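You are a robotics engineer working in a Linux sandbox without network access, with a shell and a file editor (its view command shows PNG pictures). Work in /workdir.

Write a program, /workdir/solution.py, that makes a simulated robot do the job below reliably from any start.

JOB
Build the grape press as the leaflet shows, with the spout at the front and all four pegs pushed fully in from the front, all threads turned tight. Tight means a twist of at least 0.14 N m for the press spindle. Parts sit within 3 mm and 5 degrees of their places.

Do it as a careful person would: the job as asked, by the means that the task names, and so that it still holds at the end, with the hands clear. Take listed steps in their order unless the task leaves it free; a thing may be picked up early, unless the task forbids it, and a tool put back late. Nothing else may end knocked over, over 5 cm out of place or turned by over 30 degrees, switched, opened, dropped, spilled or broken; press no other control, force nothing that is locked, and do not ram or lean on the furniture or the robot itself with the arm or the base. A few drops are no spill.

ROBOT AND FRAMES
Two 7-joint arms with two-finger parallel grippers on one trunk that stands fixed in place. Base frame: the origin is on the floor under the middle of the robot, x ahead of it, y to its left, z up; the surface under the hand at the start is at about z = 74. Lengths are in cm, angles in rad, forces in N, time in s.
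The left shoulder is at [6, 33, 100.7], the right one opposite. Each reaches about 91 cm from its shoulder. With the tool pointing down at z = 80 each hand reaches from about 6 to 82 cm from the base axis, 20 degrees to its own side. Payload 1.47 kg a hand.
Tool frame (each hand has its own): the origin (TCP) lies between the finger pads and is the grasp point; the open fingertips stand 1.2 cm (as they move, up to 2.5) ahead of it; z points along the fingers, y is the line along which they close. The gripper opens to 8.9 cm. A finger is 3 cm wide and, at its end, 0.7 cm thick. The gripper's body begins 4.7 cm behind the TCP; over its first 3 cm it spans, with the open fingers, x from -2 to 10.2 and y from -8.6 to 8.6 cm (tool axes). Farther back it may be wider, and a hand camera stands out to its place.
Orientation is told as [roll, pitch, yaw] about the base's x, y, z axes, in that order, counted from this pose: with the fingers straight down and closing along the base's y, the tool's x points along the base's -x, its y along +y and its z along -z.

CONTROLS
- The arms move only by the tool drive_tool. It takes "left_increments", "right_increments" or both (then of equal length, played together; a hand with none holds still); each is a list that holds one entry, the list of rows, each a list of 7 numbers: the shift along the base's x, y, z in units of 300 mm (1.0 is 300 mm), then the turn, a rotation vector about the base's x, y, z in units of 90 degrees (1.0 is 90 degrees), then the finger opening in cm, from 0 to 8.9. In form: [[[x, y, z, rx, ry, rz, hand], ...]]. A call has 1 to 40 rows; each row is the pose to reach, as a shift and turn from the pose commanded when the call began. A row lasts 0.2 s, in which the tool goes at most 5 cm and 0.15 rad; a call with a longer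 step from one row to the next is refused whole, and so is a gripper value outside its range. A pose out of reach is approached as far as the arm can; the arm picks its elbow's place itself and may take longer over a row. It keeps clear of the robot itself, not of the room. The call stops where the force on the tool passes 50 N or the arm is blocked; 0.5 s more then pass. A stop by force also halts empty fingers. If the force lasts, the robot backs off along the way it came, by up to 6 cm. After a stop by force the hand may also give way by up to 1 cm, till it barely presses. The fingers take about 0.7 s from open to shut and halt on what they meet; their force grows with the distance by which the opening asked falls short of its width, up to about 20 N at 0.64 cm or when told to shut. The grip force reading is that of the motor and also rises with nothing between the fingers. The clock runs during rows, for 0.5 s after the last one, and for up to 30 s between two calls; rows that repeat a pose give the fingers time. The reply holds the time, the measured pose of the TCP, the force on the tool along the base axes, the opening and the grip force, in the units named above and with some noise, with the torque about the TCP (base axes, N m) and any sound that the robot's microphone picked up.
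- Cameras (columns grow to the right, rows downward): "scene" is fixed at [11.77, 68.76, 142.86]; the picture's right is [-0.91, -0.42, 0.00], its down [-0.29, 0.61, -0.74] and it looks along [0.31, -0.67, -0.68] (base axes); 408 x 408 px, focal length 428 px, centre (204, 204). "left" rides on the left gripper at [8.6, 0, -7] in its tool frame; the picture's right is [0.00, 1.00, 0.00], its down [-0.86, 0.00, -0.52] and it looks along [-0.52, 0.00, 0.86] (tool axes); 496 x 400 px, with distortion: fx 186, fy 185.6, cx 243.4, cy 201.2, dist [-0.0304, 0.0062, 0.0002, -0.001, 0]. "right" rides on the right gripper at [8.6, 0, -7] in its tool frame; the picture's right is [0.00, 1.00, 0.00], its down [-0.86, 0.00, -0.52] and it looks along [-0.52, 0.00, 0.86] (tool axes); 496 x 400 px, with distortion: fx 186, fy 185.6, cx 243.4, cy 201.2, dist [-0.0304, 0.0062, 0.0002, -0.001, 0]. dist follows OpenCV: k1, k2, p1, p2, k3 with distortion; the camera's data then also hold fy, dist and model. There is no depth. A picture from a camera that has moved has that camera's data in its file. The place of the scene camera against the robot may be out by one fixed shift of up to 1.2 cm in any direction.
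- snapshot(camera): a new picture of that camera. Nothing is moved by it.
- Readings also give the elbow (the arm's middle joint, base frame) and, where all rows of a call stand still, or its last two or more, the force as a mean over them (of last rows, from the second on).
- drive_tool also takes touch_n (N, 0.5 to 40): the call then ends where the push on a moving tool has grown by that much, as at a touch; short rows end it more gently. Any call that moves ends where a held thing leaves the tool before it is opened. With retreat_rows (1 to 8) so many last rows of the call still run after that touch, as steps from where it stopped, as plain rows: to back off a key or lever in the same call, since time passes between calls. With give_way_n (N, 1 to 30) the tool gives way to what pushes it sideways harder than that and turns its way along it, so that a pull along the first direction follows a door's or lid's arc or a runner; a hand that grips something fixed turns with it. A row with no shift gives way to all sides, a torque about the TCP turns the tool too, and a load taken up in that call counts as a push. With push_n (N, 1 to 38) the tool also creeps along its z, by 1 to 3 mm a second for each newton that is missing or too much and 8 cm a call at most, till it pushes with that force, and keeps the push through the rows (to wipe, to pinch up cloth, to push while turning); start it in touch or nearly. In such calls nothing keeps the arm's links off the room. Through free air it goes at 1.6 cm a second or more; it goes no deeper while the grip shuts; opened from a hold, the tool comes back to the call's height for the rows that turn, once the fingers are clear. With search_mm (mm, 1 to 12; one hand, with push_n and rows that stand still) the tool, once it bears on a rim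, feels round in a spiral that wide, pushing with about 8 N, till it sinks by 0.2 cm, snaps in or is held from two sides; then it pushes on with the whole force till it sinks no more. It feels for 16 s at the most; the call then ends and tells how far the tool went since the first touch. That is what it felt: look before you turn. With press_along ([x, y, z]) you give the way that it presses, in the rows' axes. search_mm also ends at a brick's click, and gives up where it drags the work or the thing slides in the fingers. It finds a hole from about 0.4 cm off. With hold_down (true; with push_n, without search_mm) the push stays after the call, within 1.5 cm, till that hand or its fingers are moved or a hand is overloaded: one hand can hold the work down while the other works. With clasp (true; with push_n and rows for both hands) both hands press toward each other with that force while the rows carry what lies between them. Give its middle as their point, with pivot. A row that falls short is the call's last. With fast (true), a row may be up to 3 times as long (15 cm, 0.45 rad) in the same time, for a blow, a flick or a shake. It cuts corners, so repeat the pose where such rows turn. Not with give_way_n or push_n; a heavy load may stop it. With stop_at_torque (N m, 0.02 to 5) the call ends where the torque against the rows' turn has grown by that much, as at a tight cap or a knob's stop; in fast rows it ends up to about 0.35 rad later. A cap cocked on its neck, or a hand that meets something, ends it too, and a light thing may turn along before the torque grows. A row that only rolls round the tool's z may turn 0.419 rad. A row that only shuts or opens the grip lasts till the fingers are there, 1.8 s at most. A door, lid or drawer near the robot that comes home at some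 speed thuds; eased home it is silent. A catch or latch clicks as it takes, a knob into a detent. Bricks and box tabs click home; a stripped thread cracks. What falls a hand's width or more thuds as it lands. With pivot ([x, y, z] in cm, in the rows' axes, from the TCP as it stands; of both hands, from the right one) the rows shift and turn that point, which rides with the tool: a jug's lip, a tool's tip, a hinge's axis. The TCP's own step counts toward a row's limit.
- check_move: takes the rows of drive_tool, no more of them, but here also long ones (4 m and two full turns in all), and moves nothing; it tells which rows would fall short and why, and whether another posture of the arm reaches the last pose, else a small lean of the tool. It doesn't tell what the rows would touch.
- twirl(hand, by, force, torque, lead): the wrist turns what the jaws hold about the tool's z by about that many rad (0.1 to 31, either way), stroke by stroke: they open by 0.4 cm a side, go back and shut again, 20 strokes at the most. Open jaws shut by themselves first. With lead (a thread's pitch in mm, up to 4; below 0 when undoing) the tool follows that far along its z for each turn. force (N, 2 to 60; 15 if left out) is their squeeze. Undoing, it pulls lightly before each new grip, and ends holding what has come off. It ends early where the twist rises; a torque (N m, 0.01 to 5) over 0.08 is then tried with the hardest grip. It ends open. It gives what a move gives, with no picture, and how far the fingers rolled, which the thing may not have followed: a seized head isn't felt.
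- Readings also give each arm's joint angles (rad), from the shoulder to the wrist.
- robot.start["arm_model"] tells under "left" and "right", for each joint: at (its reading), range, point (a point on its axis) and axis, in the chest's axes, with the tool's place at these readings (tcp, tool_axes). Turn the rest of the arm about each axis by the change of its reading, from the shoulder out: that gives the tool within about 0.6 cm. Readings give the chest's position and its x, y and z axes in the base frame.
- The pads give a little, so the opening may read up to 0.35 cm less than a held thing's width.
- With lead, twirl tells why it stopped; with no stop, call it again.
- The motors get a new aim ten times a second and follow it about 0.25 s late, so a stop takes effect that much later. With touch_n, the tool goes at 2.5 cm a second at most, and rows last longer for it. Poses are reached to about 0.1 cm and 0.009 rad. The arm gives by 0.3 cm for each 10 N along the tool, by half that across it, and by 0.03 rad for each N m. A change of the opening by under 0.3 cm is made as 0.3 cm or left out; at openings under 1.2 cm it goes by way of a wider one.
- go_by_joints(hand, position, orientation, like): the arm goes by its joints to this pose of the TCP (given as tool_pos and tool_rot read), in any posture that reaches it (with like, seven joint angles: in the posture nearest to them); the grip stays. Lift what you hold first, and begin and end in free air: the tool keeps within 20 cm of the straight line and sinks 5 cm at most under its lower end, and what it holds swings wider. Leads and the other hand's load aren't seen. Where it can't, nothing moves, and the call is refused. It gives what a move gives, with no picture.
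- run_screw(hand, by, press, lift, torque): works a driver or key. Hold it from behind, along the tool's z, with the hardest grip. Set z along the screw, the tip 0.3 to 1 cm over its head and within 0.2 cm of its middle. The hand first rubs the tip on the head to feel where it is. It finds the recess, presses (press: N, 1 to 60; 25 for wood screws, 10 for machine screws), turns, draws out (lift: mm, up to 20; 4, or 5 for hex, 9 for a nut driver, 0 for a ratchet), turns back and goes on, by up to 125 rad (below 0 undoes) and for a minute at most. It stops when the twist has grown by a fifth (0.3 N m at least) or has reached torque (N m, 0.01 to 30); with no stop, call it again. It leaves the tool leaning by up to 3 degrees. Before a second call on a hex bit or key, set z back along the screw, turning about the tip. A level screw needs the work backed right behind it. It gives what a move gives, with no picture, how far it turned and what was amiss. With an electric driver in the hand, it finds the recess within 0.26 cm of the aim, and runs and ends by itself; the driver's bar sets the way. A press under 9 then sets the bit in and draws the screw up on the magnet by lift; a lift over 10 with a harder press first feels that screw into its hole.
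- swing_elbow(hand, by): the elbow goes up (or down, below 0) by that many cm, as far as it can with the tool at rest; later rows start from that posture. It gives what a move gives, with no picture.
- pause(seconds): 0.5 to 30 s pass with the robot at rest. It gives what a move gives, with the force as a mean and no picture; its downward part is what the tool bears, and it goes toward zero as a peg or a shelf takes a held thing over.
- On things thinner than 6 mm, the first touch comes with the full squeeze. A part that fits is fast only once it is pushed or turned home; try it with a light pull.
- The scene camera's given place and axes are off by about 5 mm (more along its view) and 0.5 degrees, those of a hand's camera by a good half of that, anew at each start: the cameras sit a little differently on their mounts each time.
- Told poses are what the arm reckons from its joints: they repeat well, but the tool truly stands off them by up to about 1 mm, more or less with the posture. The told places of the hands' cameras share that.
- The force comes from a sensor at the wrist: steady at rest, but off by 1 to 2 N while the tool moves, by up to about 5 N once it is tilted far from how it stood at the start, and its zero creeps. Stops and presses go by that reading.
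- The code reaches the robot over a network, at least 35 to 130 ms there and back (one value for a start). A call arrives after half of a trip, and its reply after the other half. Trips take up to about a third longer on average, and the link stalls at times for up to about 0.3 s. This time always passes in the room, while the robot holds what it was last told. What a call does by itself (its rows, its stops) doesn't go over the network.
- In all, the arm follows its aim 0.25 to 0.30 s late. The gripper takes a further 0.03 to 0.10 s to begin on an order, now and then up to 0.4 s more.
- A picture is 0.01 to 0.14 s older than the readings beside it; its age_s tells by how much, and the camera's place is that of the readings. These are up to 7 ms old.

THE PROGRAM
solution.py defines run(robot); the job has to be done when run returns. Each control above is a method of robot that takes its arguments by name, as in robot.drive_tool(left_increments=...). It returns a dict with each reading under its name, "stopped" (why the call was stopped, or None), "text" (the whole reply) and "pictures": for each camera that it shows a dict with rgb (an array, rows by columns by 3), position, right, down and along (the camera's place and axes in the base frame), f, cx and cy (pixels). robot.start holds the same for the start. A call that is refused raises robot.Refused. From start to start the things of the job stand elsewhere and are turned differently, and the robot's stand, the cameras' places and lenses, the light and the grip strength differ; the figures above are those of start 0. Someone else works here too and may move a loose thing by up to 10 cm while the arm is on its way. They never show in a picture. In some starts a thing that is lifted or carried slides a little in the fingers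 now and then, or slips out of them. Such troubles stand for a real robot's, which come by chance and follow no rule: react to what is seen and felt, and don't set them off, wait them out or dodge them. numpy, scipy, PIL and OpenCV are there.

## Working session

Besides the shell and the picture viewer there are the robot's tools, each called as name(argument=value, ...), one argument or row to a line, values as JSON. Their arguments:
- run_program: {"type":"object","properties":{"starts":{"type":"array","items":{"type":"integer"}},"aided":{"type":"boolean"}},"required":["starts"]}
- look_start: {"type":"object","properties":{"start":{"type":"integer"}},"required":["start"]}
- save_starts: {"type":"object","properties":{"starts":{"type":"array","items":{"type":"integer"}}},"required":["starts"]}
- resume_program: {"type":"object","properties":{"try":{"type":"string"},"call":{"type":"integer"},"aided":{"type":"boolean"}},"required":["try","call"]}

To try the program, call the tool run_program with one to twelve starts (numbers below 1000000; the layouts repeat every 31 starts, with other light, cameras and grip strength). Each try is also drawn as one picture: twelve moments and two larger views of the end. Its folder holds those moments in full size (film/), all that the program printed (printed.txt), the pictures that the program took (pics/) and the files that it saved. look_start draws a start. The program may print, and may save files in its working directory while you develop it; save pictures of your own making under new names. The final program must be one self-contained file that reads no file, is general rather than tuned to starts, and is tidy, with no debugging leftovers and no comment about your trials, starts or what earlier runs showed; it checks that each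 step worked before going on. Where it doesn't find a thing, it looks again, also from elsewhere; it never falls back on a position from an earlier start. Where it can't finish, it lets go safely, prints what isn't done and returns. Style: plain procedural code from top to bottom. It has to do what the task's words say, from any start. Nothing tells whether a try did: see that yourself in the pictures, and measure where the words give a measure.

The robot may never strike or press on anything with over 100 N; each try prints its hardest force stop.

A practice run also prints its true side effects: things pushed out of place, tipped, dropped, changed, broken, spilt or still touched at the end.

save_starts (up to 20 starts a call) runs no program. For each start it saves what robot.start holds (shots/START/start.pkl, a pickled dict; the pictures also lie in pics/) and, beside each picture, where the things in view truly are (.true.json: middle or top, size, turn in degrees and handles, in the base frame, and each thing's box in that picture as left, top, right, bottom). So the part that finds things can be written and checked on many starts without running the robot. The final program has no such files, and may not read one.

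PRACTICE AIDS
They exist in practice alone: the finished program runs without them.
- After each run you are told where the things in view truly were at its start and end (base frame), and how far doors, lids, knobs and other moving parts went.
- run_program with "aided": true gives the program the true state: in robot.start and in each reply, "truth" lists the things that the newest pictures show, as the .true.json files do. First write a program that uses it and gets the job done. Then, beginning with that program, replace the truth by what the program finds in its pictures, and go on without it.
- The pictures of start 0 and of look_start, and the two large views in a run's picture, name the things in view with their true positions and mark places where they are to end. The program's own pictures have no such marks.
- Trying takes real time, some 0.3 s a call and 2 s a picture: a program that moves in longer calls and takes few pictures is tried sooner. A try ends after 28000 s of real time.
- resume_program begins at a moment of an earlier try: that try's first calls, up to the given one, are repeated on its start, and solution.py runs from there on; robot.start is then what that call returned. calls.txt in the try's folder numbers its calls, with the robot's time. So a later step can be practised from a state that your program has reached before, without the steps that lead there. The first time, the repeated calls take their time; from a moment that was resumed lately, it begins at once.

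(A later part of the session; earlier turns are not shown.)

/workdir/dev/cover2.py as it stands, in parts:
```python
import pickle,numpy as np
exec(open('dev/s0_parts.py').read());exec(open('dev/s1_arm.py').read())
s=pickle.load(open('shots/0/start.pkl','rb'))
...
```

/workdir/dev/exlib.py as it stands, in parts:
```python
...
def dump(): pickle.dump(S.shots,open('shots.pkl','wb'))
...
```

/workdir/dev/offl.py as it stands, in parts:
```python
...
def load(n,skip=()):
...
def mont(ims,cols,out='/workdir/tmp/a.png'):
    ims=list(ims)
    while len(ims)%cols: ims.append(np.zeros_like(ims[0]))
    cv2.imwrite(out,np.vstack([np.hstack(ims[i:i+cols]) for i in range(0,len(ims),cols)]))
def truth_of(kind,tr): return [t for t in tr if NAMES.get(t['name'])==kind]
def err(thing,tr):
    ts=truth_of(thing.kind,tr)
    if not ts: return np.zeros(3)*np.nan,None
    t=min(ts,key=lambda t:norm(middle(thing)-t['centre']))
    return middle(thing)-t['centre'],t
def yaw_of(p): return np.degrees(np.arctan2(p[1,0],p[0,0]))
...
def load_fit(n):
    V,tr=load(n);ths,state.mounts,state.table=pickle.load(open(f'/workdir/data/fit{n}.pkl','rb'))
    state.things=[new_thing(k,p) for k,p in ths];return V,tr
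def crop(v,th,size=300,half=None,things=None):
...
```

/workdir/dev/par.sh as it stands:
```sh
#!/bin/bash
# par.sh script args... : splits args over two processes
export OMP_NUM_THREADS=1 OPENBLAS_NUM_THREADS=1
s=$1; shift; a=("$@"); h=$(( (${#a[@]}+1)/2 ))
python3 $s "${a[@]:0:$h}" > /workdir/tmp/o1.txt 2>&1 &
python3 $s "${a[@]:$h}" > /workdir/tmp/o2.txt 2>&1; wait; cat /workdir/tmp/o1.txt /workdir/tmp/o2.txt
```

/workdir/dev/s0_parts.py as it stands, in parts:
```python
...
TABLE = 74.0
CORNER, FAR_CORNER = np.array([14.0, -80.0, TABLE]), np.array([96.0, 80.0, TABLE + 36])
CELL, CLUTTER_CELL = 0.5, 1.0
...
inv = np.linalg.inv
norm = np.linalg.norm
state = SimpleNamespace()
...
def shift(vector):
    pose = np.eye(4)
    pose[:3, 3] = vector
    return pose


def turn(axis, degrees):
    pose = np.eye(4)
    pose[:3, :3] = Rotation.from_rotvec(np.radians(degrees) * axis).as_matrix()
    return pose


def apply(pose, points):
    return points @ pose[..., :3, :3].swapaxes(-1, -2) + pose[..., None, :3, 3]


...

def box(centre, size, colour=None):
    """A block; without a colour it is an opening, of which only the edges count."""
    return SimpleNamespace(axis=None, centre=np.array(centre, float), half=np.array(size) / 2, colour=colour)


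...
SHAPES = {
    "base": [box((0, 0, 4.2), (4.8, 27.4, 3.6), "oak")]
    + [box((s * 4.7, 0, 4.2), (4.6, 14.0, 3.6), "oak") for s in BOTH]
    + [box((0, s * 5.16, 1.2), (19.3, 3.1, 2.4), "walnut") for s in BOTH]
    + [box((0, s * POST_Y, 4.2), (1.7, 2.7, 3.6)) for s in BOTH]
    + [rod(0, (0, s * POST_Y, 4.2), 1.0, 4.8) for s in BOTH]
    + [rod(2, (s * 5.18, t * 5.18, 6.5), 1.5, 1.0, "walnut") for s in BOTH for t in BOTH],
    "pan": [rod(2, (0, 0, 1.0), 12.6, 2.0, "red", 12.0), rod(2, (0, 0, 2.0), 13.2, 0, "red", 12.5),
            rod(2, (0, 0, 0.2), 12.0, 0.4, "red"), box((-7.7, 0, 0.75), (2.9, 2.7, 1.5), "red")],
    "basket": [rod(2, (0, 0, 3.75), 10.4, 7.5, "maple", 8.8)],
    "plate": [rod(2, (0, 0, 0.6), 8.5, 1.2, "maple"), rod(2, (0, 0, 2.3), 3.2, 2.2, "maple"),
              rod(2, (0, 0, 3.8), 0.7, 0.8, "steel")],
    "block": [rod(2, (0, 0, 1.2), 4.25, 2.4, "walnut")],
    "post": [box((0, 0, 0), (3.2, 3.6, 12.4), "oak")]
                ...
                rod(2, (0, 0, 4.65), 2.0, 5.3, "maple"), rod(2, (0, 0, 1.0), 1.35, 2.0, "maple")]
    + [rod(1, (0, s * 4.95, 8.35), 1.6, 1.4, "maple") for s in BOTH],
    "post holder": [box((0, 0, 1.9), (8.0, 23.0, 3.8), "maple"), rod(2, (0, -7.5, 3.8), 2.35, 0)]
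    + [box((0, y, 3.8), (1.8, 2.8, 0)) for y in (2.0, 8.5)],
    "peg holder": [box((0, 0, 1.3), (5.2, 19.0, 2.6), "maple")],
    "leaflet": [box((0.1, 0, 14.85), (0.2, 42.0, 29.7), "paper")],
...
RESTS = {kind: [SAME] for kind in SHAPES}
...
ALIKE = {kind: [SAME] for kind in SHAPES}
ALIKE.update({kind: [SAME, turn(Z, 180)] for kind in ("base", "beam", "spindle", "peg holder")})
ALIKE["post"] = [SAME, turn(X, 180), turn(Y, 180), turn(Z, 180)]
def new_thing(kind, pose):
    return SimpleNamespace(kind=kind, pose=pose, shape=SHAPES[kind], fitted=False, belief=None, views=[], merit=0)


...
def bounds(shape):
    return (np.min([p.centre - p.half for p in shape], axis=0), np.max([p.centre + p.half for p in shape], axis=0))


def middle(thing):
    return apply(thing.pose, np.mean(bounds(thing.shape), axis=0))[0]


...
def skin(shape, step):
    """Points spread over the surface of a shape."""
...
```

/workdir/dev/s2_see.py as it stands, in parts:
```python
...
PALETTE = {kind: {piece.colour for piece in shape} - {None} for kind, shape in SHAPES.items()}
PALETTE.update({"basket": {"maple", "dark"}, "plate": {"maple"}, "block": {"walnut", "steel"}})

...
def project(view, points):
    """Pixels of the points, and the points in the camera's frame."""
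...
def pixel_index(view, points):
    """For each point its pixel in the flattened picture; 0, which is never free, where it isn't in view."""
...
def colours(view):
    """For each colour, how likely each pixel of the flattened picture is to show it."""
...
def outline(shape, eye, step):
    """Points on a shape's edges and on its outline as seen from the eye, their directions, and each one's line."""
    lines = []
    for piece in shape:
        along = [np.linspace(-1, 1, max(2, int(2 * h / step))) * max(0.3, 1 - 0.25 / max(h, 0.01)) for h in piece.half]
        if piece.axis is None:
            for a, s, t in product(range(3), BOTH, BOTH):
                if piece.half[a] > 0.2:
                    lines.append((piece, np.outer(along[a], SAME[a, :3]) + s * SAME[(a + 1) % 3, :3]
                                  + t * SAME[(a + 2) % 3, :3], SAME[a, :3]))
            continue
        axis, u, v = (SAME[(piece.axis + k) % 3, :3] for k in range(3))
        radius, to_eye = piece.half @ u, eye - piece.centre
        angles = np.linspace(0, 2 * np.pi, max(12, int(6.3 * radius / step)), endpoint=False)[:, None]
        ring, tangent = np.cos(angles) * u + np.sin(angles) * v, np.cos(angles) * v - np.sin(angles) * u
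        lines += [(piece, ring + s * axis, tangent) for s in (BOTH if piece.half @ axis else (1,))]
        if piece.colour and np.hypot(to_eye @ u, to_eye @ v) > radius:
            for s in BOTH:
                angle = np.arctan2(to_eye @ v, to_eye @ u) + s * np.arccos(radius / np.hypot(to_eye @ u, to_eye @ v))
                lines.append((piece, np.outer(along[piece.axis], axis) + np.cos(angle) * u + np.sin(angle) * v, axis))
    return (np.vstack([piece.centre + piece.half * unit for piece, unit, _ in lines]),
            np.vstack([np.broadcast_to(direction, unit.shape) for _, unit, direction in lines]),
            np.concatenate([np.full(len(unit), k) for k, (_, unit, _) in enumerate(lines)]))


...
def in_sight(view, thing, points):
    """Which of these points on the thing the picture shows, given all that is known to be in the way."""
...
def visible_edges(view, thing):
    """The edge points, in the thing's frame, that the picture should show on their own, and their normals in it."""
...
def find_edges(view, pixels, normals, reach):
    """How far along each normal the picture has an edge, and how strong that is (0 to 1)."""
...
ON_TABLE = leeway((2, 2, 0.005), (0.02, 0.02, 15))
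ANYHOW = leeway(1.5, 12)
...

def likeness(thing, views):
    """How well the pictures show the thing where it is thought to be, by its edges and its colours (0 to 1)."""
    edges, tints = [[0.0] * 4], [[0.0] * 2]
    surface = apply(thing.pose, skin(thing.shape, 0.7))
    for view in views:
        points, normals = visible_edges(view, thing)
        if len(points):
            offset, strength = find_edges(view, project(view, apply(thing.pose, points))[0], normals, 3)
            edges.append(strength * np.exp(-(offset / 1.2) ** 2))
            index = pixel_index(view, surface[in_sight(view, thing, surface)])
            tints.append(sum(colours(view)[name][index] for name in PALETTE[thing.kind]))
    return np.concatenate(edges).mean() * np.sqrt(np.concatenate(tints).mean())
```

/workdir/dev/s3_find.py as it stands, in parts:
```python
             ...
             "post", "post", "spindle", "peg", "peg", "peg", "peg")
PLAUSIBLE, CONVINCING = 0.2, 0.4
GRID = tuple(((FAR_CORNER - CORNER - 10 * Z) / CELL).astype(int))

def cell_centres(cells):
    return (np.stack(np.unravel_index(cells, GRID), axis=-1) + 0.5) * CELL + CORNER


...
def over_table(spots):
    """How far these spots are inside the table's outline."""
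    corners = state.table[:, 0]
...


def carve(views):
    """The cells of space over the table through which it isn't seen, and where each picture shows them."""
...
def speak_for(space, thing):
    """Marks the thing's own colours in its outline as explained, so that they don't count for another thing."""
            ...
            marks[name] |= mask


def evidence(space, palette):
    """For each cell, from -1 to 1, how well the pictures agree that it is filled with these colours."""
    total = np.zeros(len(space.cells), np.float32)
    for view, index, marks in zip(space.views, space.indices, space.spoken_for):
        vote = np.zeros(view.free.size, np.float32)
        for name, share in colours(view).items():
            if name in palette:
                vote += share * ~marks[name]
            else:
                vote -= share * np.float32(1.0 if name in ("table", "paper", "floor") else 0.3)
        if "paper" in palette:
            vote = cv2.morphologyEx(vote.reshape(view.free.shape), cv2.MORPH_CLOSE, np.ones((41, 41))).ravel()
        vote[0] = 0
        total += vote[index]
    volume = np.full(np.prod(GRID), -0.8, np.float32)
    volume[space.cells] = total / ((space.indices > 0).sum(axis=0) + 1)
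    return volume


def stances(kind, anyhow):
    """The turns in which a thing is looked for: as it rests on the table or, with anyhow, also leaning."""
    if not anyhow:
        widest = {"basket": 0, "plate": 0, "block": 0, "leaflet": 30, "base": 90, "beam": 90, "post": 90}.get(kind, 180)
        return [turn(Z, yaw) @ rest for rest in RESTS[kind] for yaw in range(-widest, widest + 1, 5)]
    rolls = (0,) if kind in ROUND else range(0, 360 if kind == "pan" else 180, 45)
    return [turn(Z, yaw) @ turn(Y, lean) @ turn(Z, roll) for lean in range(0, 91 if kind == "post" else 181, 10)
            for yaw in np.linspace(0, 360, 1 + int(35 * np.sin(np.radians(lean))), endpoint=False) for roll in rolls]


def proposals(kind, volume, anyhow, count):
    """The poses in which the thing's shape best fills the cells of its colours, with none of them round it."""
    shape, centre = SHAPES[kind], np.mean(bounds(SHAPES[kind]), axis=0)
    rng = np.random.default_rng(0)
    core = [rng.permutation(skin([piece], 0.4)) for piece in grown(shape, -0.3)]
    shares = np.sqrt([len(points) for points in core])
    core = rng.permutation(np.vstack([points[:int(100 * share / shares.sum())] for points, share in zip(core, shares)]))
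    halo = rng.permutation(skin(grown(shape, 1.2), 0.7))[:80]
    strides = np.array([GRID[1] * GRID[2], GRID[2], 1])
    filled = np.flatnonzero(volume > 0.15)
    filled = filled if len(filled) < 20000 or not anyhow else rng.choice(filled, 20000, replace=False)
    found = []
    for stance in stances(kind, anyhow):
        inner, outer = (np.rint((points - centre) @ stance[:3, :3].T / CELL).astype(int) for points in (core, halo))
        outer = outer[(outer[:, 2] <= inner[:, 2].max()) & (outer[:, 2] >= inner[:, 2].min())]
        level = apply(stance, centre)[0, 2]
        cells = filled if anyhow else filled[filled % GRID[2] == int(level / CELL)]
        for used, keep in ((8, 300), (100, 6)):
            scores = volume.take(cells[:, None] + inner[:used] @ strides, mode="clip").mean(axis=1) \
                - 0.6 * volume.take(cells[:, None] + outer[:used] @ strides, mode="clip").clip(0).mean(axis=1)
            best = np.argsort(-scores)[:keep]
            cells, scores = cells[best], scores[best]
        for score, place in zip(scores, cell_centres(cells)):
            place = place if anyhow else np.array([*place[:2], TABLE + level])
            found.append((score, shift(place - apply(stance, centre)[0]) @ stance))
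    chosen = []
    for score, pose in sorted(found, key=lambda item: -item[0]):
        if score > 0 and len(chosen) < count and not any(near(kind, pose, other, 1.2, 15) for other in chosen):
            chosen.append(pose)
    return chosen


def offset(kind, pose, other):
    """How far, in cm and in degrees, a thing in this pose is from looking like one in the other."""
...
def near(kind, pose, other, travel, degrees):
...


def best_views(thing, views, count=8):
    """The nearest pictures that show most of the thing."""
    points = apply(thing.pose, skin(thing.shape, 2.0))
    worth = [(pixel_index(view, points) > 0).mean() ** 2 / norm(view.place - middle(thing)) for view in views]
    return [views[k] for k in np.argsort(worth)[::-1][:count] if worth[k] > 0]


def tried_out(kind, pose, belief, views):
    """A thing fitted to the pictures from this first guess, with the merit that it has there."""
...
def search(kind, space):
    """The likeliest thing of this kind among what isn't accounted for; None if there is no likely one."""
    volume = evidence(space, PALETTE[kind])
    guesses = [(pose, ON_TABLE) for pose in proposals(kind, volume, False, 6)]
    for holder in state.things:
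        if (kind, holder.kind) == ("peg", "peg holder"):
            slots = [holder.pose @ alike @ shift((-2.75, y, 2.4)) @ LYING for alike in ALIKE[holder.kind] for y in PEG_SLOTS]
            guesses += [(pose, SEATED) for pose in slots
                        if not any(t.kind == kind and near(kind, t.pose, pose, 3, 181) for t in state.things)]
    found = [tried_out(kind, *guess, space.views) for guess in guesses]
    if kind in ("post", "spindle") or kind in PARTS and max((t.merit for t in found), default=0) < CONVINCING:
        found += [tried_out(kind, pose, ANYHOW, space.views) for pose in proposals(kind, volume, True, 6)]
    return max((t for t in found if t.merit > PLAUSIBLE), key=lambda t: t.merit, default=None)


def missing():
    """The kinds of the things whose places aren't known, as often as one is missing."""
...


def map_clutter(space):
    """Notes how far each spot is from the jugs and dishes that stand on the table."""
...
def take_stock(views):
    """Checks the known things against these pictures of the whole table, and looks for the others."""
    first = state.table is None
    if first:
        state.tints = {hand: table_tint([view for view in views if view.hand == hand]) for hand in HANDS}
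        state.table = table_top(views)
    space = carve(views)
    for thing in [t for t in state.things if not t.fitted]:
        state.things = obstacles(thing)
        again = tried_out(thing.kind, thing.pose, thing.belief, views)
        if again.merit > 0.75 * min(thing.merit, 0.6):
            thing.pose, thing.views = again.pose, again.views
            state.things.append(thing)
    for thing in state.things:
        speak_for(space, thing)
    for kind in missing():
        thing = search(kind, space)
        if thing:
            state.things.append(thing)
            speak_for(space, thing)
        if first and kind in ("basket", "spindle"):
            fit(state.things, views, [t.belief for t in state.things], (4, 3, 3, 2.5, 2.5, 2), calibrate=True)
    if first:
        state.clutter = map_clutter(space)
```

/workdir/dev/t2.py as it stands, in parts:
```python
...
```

```bash
cd /workdir && python3 - <<'EOF'
s=open('dev/s0_parts.py').read()
old=s[s.index('def box('):s.index('BOTH = ')]
new='''def box(centre, size, colour=None, edged=True):
    """A block; without a colour it is an opening or a marking, of which only the edges count."""
    return SimpleNamespace(axis=None, centre=np.array(centre, float), half=np.array(size) / 2, colour=colour, edged=edged)


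def rod(axis, centre, diameter, length, colour=None, bore=0.0, edged=True):
    piece = box(centre, np.where(np.arange(3) == axis, length, diameter), colour, edged)
    piece.axis, piece.bore = axis, bore / 2
    return piece


'''
s=s.replace(old,new)
old=s[s.index('    "pan": ['):s.index('    "plate": [')]
new='''    "pan": [rod(2, (0, 0, 1.0), 12.65, 2.0, "red", 12.2, False), rod(2, (0, 0, 2.0), 13.1, 0, "red", 12.4),
            rod(2, (0, 0, 0.15), 12.2, 0.3, "red", 0, False), rod(2, (0, 0, 0), 12.65, 0),
            box((-7.7, 0, 0.75), (2.9, 2.7, 1.5), "red")],
    "basket": [rod(2, (0, 0, 3.75), 10.2, 7.5, "maple", 8.8), rod(2, (0, 0, 7.45), 8.8, 0), rod(2, (0, 0, 4.65), 8.8, 0),
               rod(2, (0, 0, 2.3), 8.8, 4.6, "dark", 0, False)],
'''
s=s.replace(old,new)
s=s.replace('rod(1, (0, s * 4.95, 8.35), 1.6, 1.4, "maple") for','rod(1, (0, s * 4.95, 8.35), 1.6, 1.5, "maple", 0, False) for')
s=s.replace('"block": [rod(2, (0, 0, 1.2), 4.25, 2.4, "walnut")]','"block": [rod(2, (0, 0, 1.15), 4.25, 2.3, "walnut")]')
open('dev/s0_parts.py','w').write(s)
s=open('dev/s2_see.py').read()
s=s.replace('''    lines = []
    for piece in shape:
''','''    lines = []
    for piece in (piece for piece in shape if piece.edged):
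''')
s=s.replace('PALETTE.update({"basket": {"maple", "dark"}, "plate"','PALETTE.update({"plate"')
open('dev/s2_see.py','w').write(s)
EOF
cat > dev/t4.py <<'EOF'
exec(open('/workdir/dev/offl.py').read())
ims=[]
for n in (0,25):
    V,tr=load_fit(n);lf=state.things.pop(0);sp=carve(V)
    vol=evidence(sp,{'paper'});print(n,middle(lf),yaw_of(lf.pose))
    for p in proposals('leaflet',vol,False,6):
        th=tried_out('leaflet',p,ON_TABLE,V);print(middle(new_thing('leaflet',p)),yaw_of(p).round(),middle(th),yaw_of(th.pose).round(),th.merit)
    g=(vol.reshape(GRID)*127+128).astype(np.uint8)
    j=int((middle(lf)[1]+80)/CELL)
    ims+=[cv2.resize(x,(480,246),interpolation=0) for x in (g[::-1,::-1,1],g[::-1,::-1,24],g[:,j].T[::-1])]
mont(ims,3)
EOF
python3 dev/t4.py
```

```text
0 [ 82.87 -11.28  87.21] -2.001971612269082
[ 81.75 -10.25  87.21] 30.0 [ 82.01 -10.16  87.21] 27.0 -0.0027708516002193095
[82.75 -9.25 87.21] 30.0 [83.08 -9.96 87.21] 30.0 -0.006625409375728947
[79.75 -8.75 87.21] 0.0 [ 79.79 -11.05  87.21] 5.0 0.15650775667691758
[ 78.75 -10.75  87.21] 10.0 [ 78.66 -11.14  87.21] 9.0 0.06963166885609512
[ 80.75 -11.25  87.21] 20.0 [ 81.61 -10.32  87.21] 16.0 0.12065239415304575
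[80.75 -6.75 87.21] 30.0 [80.51 -5.83 87.21] 30.0 0.006753764436729565
25 [81.83 -2.55 87.21] 2.8264554123703363
[78.75  1.25 87.21] 15.0 [78.9   1.52 87.21] 14.0 0.13549326582078106
[80.25 -2.75 87.21] 30.0 [80.28 -2.51 87.21] 29.0 -0.017926392470325653
[78.25  3.75 87.21] 10.0 [78.44  3.37 87.21] 13.0 0.11578938299225015
[78.25 -0.25 87.21] 20.0 [77.66 -0.01 87.21] 20.0 -0.0332294689039441
[81.75 -1.75 87.21] 0.0 [81.41 -2.55 87.21] 3.0 0.6228190880753226
[79.75 -4.25 87.21] 25.0 [79.4  -4.63 87.21] 26.0 -0.03367809315026449
```

View /workdir/tmp/a.png

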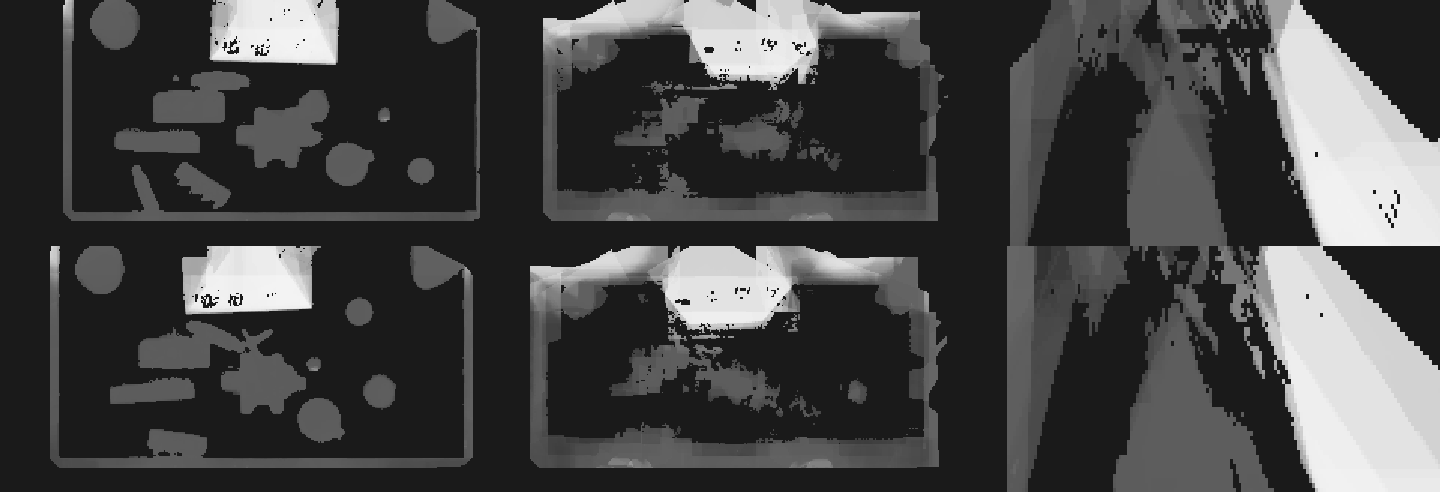

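```bash
cd /workdir && python3 - <<'EOF'
s=open('dev/s3_find.py').read()
s=s.replace('''    shape, centre = SHAPES[kind], np.mean(bounds(SHAPES[kind]), axis=0)
    rng = np''','''    shape = LEAFLET_FOOT if kind == "leaflet" else SHAPES[kind]
    centre = np.mean(bounds(shape), axis=0)
    rng = np''')
s=s.replace('PLAUSIBLE, CONVINCING = 0.2, 0.4\n','PLAUSIBLE, CONVINCING = 0.2, 0.35\nLEAFLET_FOOT = [box((0.4, 0, 1.2), (1.2, 42.0, 1.4), "paper")]\n')
s=s.replace('''        found += [tried_out(kind, pose, ANYHOW, space.views) for pose in proposals(kind, volume, True, 6)]
''','''        leaning = [tried_out(kind, pose, ANYHOW, space.views) for pose in proposals(kind, volume, True, 6)]
        found += leaning + [tried_out(kind, at_rest(t), ON_TABLE, space.views) for t in leaning
                            if near(kind, t.pose, at_rest(t), 0.8, 10)]
''')
s=s.replace('''def best_views(''','''def at_rest(thing):
    """The nearest pose in which the thing rests on the table."""
    centre, options = np.mean(bounds(thing.shape), axis=0), []
    for rest, alike in product(RESTS[thing.kind], ALIKE[thing.kind]):
        spin = thing.pose @ alike @ inv(rest)
        stance = turn(Z, np.degrees(np.arctan2(spin[1, 0] - spin[0, 1], spin[0, 0] + spin[1, 1]))) @ rest
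        options.append(shift((*(middle(thing) - apply(stance, centre)[0])[:2], TABLE)) @ stance)
    return min(options, key=lambda pose: offset(thing.kind, thing.pose, pose)[1])


def best_views(''')
s=s.replace('if first and kind in ("basket", "spindle"):','if first and kind in ("base", "basket", "spindle"):')
s=s.replace('''(4, 3, 3, 2.5, 2.5, 2), calibrate=True)
''','''(5, 4, 3, 3, 2.5, 2.5), calibrate=True)
''')
s=s.replace('''    if first:
        state.clutter = map_clutter(space)
''','''    if first:
        state.clutter = map_clutter(space)
        for thing in state.things:
            thing.merit = likeness(thing, thing.views)
''')
open('dev/s3_find.py','w').write(s)
EOF
sed -i "s/\*2.1\*X/*2.2*X/" dev/t2.py; dev/par.sh dev/t2.py 0 1 4 6 7 9 12 16 18 21 25 30
```

```text
L0 30s missing [] clutter 4392 | base 0.62/nan beam 0.65/0.1 post h 0.86/0.0 peg ho 0.76/0.0 pan 0.77/0.0 basket 0.58/0.1 leafle 0.67/!!0.4 plate 0.66/0.1 block 0.57/0.1 post 0.64/0.1 post 0.52/0.1 spindl 0.55/0.1 peg 0.59/0.1 peg 0.59/0.1 peg 0.58/0.1 peg 0.56/0.1 common [ 0.07  0.11 -0.  ]
L1 31s missing [] clutter 5236 | base 0.61/nan beam 0.63/0.1 post h 0.80/0.0 peg ho 0.73/0.1 pan 0.64/0.1 basket 0.60/0.1 leafle 0.61/!!0.5 plate 0.69/0.1 block 0.62/0.1 post 0.61/0.1 post* 0.60/0.2 spindl 0.54/0.2 peg 0.52/0.1 peg 0.51/0.1 peg 0.51/0.1 peg 0.50/0.1 common [ 0.   -0.13 -0.  ]
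L4 30s missing [] clutter 5384 | base 0.58/nan beam 0.61/0.1 post h 0.86/0.0 peg ho 0.75/0.0 pan 0.64/!!2.0 basket 0.59/0.1 leafle 0.65/!!0.4 plate 0.69/0.0 block 0.52/0.1 post 0.56/0.1 post 0.45/0.1 spindl 0.60/0.1 peg 0.56/0.1 peg 0.51/0.1 peg 0.51/0.0 peg 0.50/0.0 common [-0.02 -0.2  -0.  ]
L6 32s missing [] clutter 5260 | base 0.60/nan beam 0.62/0.1 post h 0.81/0.0 peg ho 0.74/0.0 pan 0.68/0.2 basket 0.62/0.1 leafle 0.68/!!0.4 plate 0.66/0.0 block 0.65/0.1 post* 0.50/0.1 post 0.38/0.0 spindl 0.63/0.1 peg 0.54/0.1 peg 0.53/0.1 peg 0.53/0.1 peg 0.49/0.1 common [-0.1   0.02 -0.  ]
L7 31s missing [] clutter 4975 | base 0.61/nan beam 0.64/0.1 post h 0.84/0.0 peg ho 0.72/0.0 pan 0.71/0.1 basket 0.56/0.1 leafle 0.67/!!0.3 plate 0.68/0.0 block 0.60/0.1 post 0.54/0.0 post 0.51/0.0 spindl 0.64/0.1 peg 0.55/0.1 peg 0.50/0.1 peg 0.49/0.1 peg 0.49/0.1 common [-0.08 -0.08 -0.  ]
L9 31s missing [] clutter 5043 | base 0.63/nan beam 0.70/0.0 post h 0.89/0.0 peg ho 0.74/0.0 pan 0.71/0.1 basket 0.59/0.1 leafle 0.66/!!0.4 plate 0.66/0.0 block 0.59/0.1 post 0.59/0.1 post 0.42/0.0 spindl 0.61/0.1 peg 0.63/0.1 peg 0.62/0.1 peg 0.58/0.1 peg 0.57/0.0 common [-0.    0.01  0.  ]
L12 31s missing ['block'] clutter 4470 | base 0.61/nan beam 0.60/0.1 post h 0.82/0.0 peg ho 0.71/0.0 pan 0.75/0.0 basket 0.55/0.1 leafle 0.62/!!0.4 plate 0.66/0.1 post 0.62/0.0 post* 0.58/0.2 spindl 0.61/0.2 peg 0.60/0.1 peg 0.56/0.1 peg 0.53/0.1 peg 0.51/0.1 common [-0.   -0.06 -0.  ]
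L16 29s missing [] clutter 5116 | base 0.65/nan beam 0.65/0.1 post h 0.90/0.0 peg ho 0.83/0.1 pan 0.68/0.2 basket 0.60/0.1 leafle 0.46/!!2.8 plate 0.72/0.1 block 0.62/0.2 post 0.48/0.0 post* 0.50/0.2 spindl* 0.60/0.1 peg 0.58/0.1 peg 0.58/0.1 peg 0.57/0.0 peg 0.54/0.1 common [-0.18 -0.01  0.  ]
L18 33s missing ['block'] clutter 5336 | base 0.64/nan beam 0.65/0.1 post h 0.82/0.1 peg ho 0.73/0.0 pan 0.61/0.1 basket 0.59/0.1 leafle 0.60/!!0.4 plate 0.68/0.1 post* 0.61/0.2 post 0.52/0.1 spindl* 0.65/0.1 peg 0.56/0.1 peg 0.53/0.1 peg 0.50/0.0 peg 0.50/0.1 common [-0.19 -0.05 -0.  ]
L21 34s missing [] clutter 4524 | base 0.66/nan beam 0.69/0.0 post h 0.87/0.1 peg ho 0.74/0.1 pan 0.63/0.2 basket 0.63/0.1 leafle 0.62/!!0.4 plate 0.65/0.0 block 0.58/0.1 post 0.65/0.0 post 0.64/0.1 spindl 0.57/0.1 peg 0.57/0.1 peg 0.56/0.1 peg 0.56/0.1 peg 0.52/0.2 common [ 0.1   0.11 -0.  ]
L25 32s missing [] clutter 5073 | base 0.61/nan beam 0.68/0.1 post h 0.79/0.0 peg ho 0.75/0.0 pan 0.70/0.1 basket 0.59/0.1 leafle 0.63/!!0.4 plate 0.56/0.1 block 0.50/0.1 post 0.65/0.0 post* 0.63/0.1 spindl 0.64/0.1 peg 0.59/0.1 peg 0.58/0.1 peg 0.56/0.1 peg 0.56/0.2 common [ 0.08 -0.07 -0.  ]
L30 33s missing [] clutter 5424 | base 0.59/nan beam 0.64/0.1 post h 0.82/0.0 peg ho 0.73/0.0 pan 0.66/0.1 basket 0.59/0.1 leafle 0.63/!!0.4 plate 0.67/0.1 block 0.59/0.1 post* 0.62/0.3 post 0.50/0.1 spindl 0.56/0.1 peg 0.53/0.1 peg 0.52/0.1 peg 0.51/0.1 peg 0.49/0.1 common [-0.12 -0.12 -0.  ]
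```

```bash
cd /workdir && cat >> dev/offl.py <<'EOF'
def load_stock(n):
    V,tr=load(n);ths,state.mounts,state.table,state.clutter=pickle.load(open(f'/workdir/data/stock{n}.pkl','rb'))
    state.things=[new_thing(k,p) for k,p,a in ths]
    for t,(k,p,a) in zip(state.things,ths): t.belief=ANYHOW if a else ON_TABLE;t.merit=.6
    return V,tr
EOF
cat > dev/t4.py <<'EOF'
exec(open('/workdir/dev/offl.py').read())
ims=[]
for n,kind in ((4,'pan'),(12,'block'),(18,'block')):
    V,tr=load_stock(n);state.things=[t for t in state.things if t.kind!=kind];sp=carve(V)
    for t in state.things: speak_for(sp,t)
    t=truth_of(kind,tr)[0];print(n,t)
    vol=evidence(sp,PALETTE[kind])
    for p in proposals(kind,vol,False,6):
        th=tried_out(kind,p,ON_TABLE,V);print(middle(new_thing(kind,p)),yaw_of(p).round(),middle(th),yaw_of(th.pose).round(),th.merit)
    p=shift((*t['centre'][:2],74))@turn(Z,t['yaw']+90)@shift((1.27*(kind=='pan'),0,0));th=tried_out(kind,p,ON_TABLE,V);print('true',th.merit)
    g=(vol.reshape(GRID)*127+128).astype(np.uint8);i,j=((np.array(t['centre'])-CORNER)[:2]/CELL).astype(int)
    ims+=[cv2.cvtColor(cv2.resize(g[i-20:i+20,j-20:j+20,2][::-1,::-1],(220,220),interpolation=0),cv2.COLOR_GRAY2BGR)]+[crop(v,th,220,9) for v in best_views(th,V,6)]
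mont(ims,7)
EOF
python3 dev/t4.py
```

```text
4 {'name': 'must pan', 'centre': [36.7, -16.2, 75.0], 'size': [13.2, 15.7, 2.0], 'yaw': -103.0, 'tilt': 0, 'foot_top_z': [74.0, 76.0]}
[ 36.75 -16.75  75.  ] -5.0 [ 36.85 -16.41  75.  ] -13.0 0.7084831477403769
[ 37.25 -17.25  75.  ] 15.0 [ 36.81 -16.87  75.  ] 8.0 0.6331025758186954
[ 38.75 -16.75  75.  ] -180.0 [ 39.36 -16.43  75.  ] -168.0 0.5980884865884498
[ 36.25 -16.75  75.  ] -25.0 [ 36.85 -16.41  75.  ] -13.0 0.7104223601524158
[ 38.75 -17.25  75.  ] 150.0 [ 39.3  -17.19  75.  ] 158.0 0.5998566339528398
[ 38.25 -17.75  75.  ] 95.0 [ 38.23 -17.99  75.  ] 96.0 0.633379203078752
true 0.7105142787521824
12 {'name': 'thrust block', 'centre': [49.5, -15.0, 75.2], 'size': [4.3, 4.3, 2.4], 'yaw': 150.0, 'tilt': 0, 'foot_top_z': [74.0, 76.4]}
[ 88.25 -71.25  75.15] 0.0 [ 89.1  -71.83  75.15] -0.0 0.11198051289282855
[ 89.75 -71.25  75.15] 0.0 [ 89.19 -71.81  75.15] -0.0 0.11748158121553896
true 0.5505289525559859
18 {'name': 'thrust block', 'centre': [57.6, -29.0, 75.2], 'size': [4.3, 4.3, 2.4], 'yaw': -163.0, 'tilt': 0, 'foot_top_z': [74.0, 76.4]}
[ 92.25 -50.75  75.15] 0.0 [ 92.19 -50.19  75.15] 0.0 0.06829225208588587
[ 57.25 -28.75  75.15] 0.0 [ 57.45 -29.03  75.15] 1.0 0.607939020109977
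[ 92.25 -49.25  75.15] 0.0 [ 91.6  -49.37  75.15] 0.0 0.07771531696993383
true 0.6124103748570789
```

View /workdir/tmp/a.png

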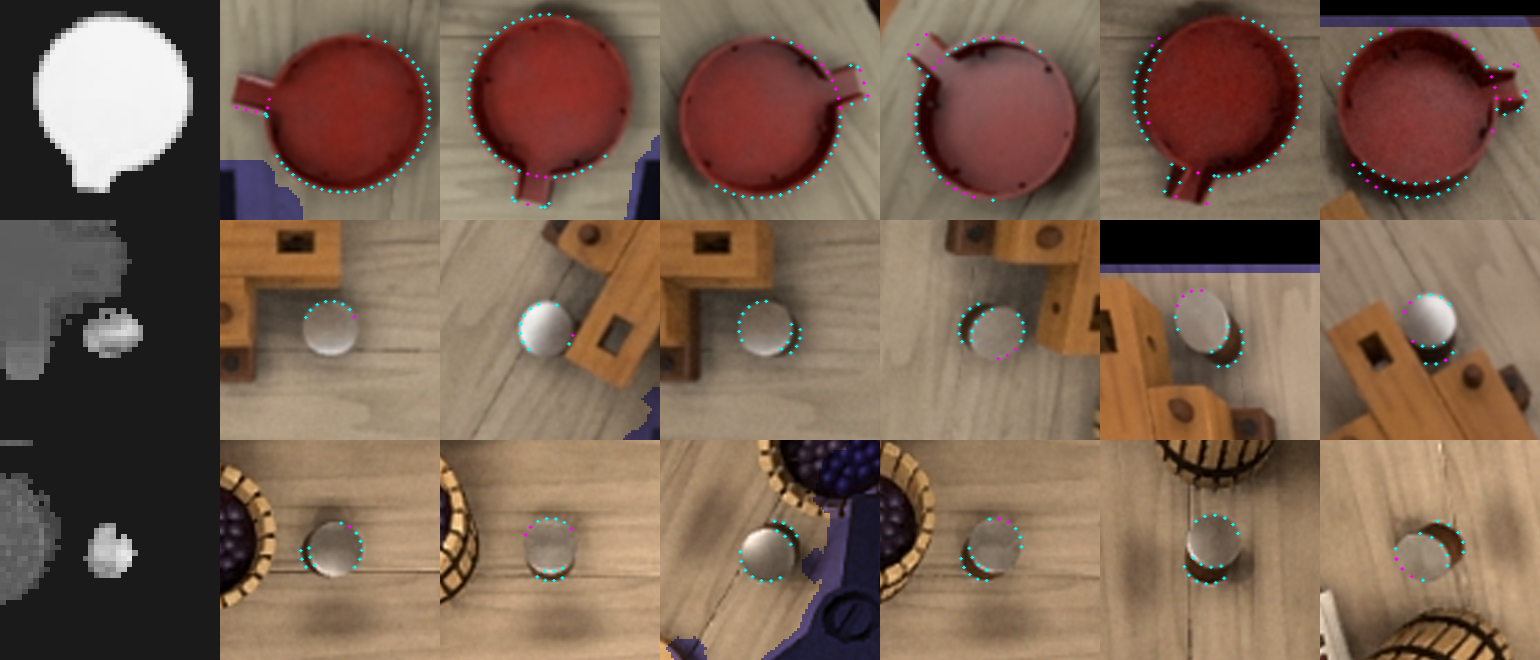

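```bash
cd /workdir && python3 - <<'EOF'
s=open('dev/s2_see.py').read()
old=s[s.index('def likeness('):]
new='''def likeness(thing, views):
    """How well the pictures show the thing where it is thought to be, by its edges and its colours (0 to 1)."""
    surfaces = [skin([piece], 0.7) for piece in thing.shape if piece.colour]
    pieces = np.concatenate([np.full(len(points), k) for k, points in enumerate(surfaces)])
    surface = apply(thing.pose, np.vstack(surfaces))
    edges, matching, seen = [np.zeros(4)], np.full(len(surfaces), 2.0), np.full(len(surfaces), 4.0)
    for view in views:
        points, normals = visible_edges(view, thing)
        if len(points):
            offset, strength = find_edges(view, project(view, apply(thing.pose, points))[0], normals, 3)
            edges.append(strength * np.exp(-(offset / 1.2) ** 2))
            shown = in_sight(view, thing, surface)
            index = pixel_index(view, surface[shown])
            np.add.at(matching, pieces[shown], sum(colours(view)[name][index] for name in PALETTE[thing.kind]))
            np.add.at(seen, pieces[shown], 1)
    return np.concatenate(edges).mean() * np.exp(0.5 * np.average(np.log(matching / seen), weights=np.sqrt(seen)))
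'''
s=s.replace(old,new)
s=s.replace('"block": {"walnut", "steel"}','"block": {"walnut", "steel", "paper"}')
open('dev/s2_see.py','w').write(s)
s=open('dev/s3_find.py').read()
s=s.replace('if "paper" in palette:','if palette == PALETTE["leaflet"]:')
s=s.replace('''    found = []
    for stance in stances(kind, anyhow):
''','''    found, turns = [], stances(kind, anyhow)
    for stance in turns:
''')
s=s.replace('((8, 300), (100, 6))','((8, 300), (100, 6 + 200 // len(turns)))')
s=s.replace('if score > 0 and len(chosen)','if score > -0.2 and len(chosen)')
s=s.replace('proposals(kind, volume, False, 6)','proposals(kind, volume, False, 10)')
s=s.replace('np.flatnonzero(volume > 0.15)','np.flatnonzero(volume > 0.1)')
open('dev/s3_find.py','w').write(s)
EOF
cat > dev/t2.py <<'EOF'
exec(open('/workdir/dev/offl.py').read())
for n in map(int,sys.argv[1:]):
    V,tr=load(n);t=time.time();state.table=None;take_stock(V)
    o=f'L{n} {time.time()-t:.0f}s missing {missing()} |'
    E=[err(th,tr)[0] for th in state.things if th.kind not in('base','leaflet')];c=np.nanmedian(E,axis=0)*(1,1,0)
    for th in state.things:
        e,tt=err(th,tr);e=norm(e-c+(th.kind=='leaflet')*2.2*X)
        if th.kind=='post holder' and abs(yaw_of(th.pose))>5: o+=' FLIP'
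        if e>(.6 if th.kind=='leaflet' else .25) or th.merit<.45 or th.belief is ANYHOW: o+=' %s%s %.2f/%.1f'%(th.kind,'*' if th.belief is ANYHOW else '',th.merit,e)
    print(o,flush=True)
    pickle.dump(([(t.kind,t.pose,t.belief is ANYHOW) for t in state.things],state.mounts,state.table,state.clutter),open(f'/workdir/data/stock{n}.pkl','wb'))
EOF
dev/par.sh dev/t2.py 0 1 4 6 7 9 12 16 18 21 25 30
```

```text
L0 36s missing [] |
L1 41s missing [] | post* 0.59/0.2
L4 41s missing [] | block* 0.28/89.8 post 0.43/0.1
L6 37s missing [] | post* 0.49/0.1 post 0.37/0.0
L7 38s missing [] |
L9 39s missing [] | post 0.40/0.0
L12 36s missing [] | FLIP post* 0.57/0.2
L16 37s missing [] | post* 0.49/0.2 spindle* 0.59/0.1
L18 43s missing [] | block* 0.26/87.1 post* 0.59/0.2 spindle* 0.64/0.1
L21 41s missing [] |
L25 36s missing [] | post* 0.61/0.1
L30 38s missing [] | FLIP post* 0.61/0.3
```

```bash
cd /workdir && python3 - <<'EOF'
s=open('dev/s2_see.py').read()
s=s.replace('"block": {"walnut", "steel", "paper"}','"block": {"walnut", "steel"}')
open('dev/s2_see.py','w').write(s)
s=open('dev/s3_find.py').read()
s=s.replace('if palette == PALETTE["leaflet"]:','if "paper" in palette:')
s=s.replace('''    filled = filled if len(filled) < 20000''','''    spots = cell_centres(filled)
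    filled = filled[(over_table(spots) > 0) & (np.hypot(spots[:, 0] - 6, np.abs(spots[:, 1]) - 33) < 83)]
    filled = filled if len(filled) < 20000''')
s=s.replace('''        widest = {"basket": 0, "plate": 0, "block": 0, "leaflet": 30, "base": 90, "beam": 90, "post": 90}.get(kind, 180)
''','''        widest = {"basket": 0, "plate": 0, "block": 0, "leaflet": 30, "pan": 180, "spindle": 180, "peg": 180}.get(kind, 90)
''')
open('dev/s3_find.py','w').write(s)
s=open('dev/s0_parts.py').read()
old=s[s.index('    "post holder": ['):s.index('    "peg holder": [')]
s=s.replace(old,'    "post holder": [box((0, 0, 1.9), (8.0, 23.0, 3.8), "maple")],\n')
s=s.replace('("base", "beam", "spindle", "peg holder")','("base", "beam", "spindle", "post holder", "peg holder")')
open('dev/s0_parts.py','w').write(s)
EOF
cat > dev/t4.py <<'EOF'
exec(open('/workdir/dev/offl.py').read())
for n in map(int,sys.argv[1:]):
    kind='block'
    V,tr=load_stock(n);state.things=[t for t in state.things if t.kind not in(kind,'peg','post','spindle')];sp=carve(V)
    for t in state.things: speak_for(sp,t)
    t=truth_of(kind,tr)[0]
    vol=evidence(sp,PALETTE[kind]);o=''
    for p in proposals(kind,vol,False,10):
        th=tried_out(kind,p,ON_TABLE,V);o+=' %s%.2f'%('T' if norm(middle(th)-t['centre'])<.6 else '(%d,%d)'%tuple(middle(th)[:2]),th.merit)
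    print(n,o)
EOF
dev/par.sh dev/t4.py 0 1 4 6 7 9 12 16 18 21 25 30
```

```text
0  T0.56 T0.56 T0.56 T0.56 (33,11)0.17 (30,6)0.36 (24,27)0.15 (28,7)0.10 (65,10)0.11 (33,17)0.10
1  T0.61 T0.61 T0.61 T0.62 T0.61 (54,-4)0.08 (30,27)0.42 T0.61 (32,32)0.34 (25,23)0.08
4  T0.51 T0.51 T0.51 T0.51 T0.51 (54,28)-0.03
6  T0.65 T0.65 T0.65 T0.65 T0.65 T0.65 (31,17)0.10 (34,15)-0.07
7  T0.60 T0.60 T0.61 T0.60 (28,24)0.18 (25,33)0.12 (36,-6)0.05 (26,34)0.10 T0.60 (27,15)0.14
9  T0.60 T0.59 T0.59 T0.59 T0.59 (87,-20)0.13 T0.60 (34,17)0.07 (37,26)0.06
12  T0.55 (32,32)0.13 (31,33)0.12 (31,31)0.16 (79,26)0.10 T0.55 (35,34)-0.07 (33,29)0.13 (34,24)0.09 (78,24)0.08
16  T0.63 T0.62 T0.63 T0.62 T0.61 T0.62 (40,11)0.06
18  T0.60 T0.60 T0.60 (21,26)0.08 (20,26)0.15 (24,27)0.20 (20,24)0.13 (26,40)0.12
21  T0.58 T0.58 T0.58 T0.58 (20,17)0.13 (22,17)0.23 (22,17)0.23 (52,-53)0.15 (26,19)0.09 (23,8)0.11
25  T0.54 T0.51 T0.51 T0.54 (26,15)0.18 (26,15)0.19 (26,17)0.10 T0.51 (26,22)0.16 (25,13)0.14
30  T0.60 T0.59 T0.59 T0.58 T0.59 (24,31)0.16 (29,26)0.36 (26,35)0.34 (26,35)0.25 (30,21)0.38
```

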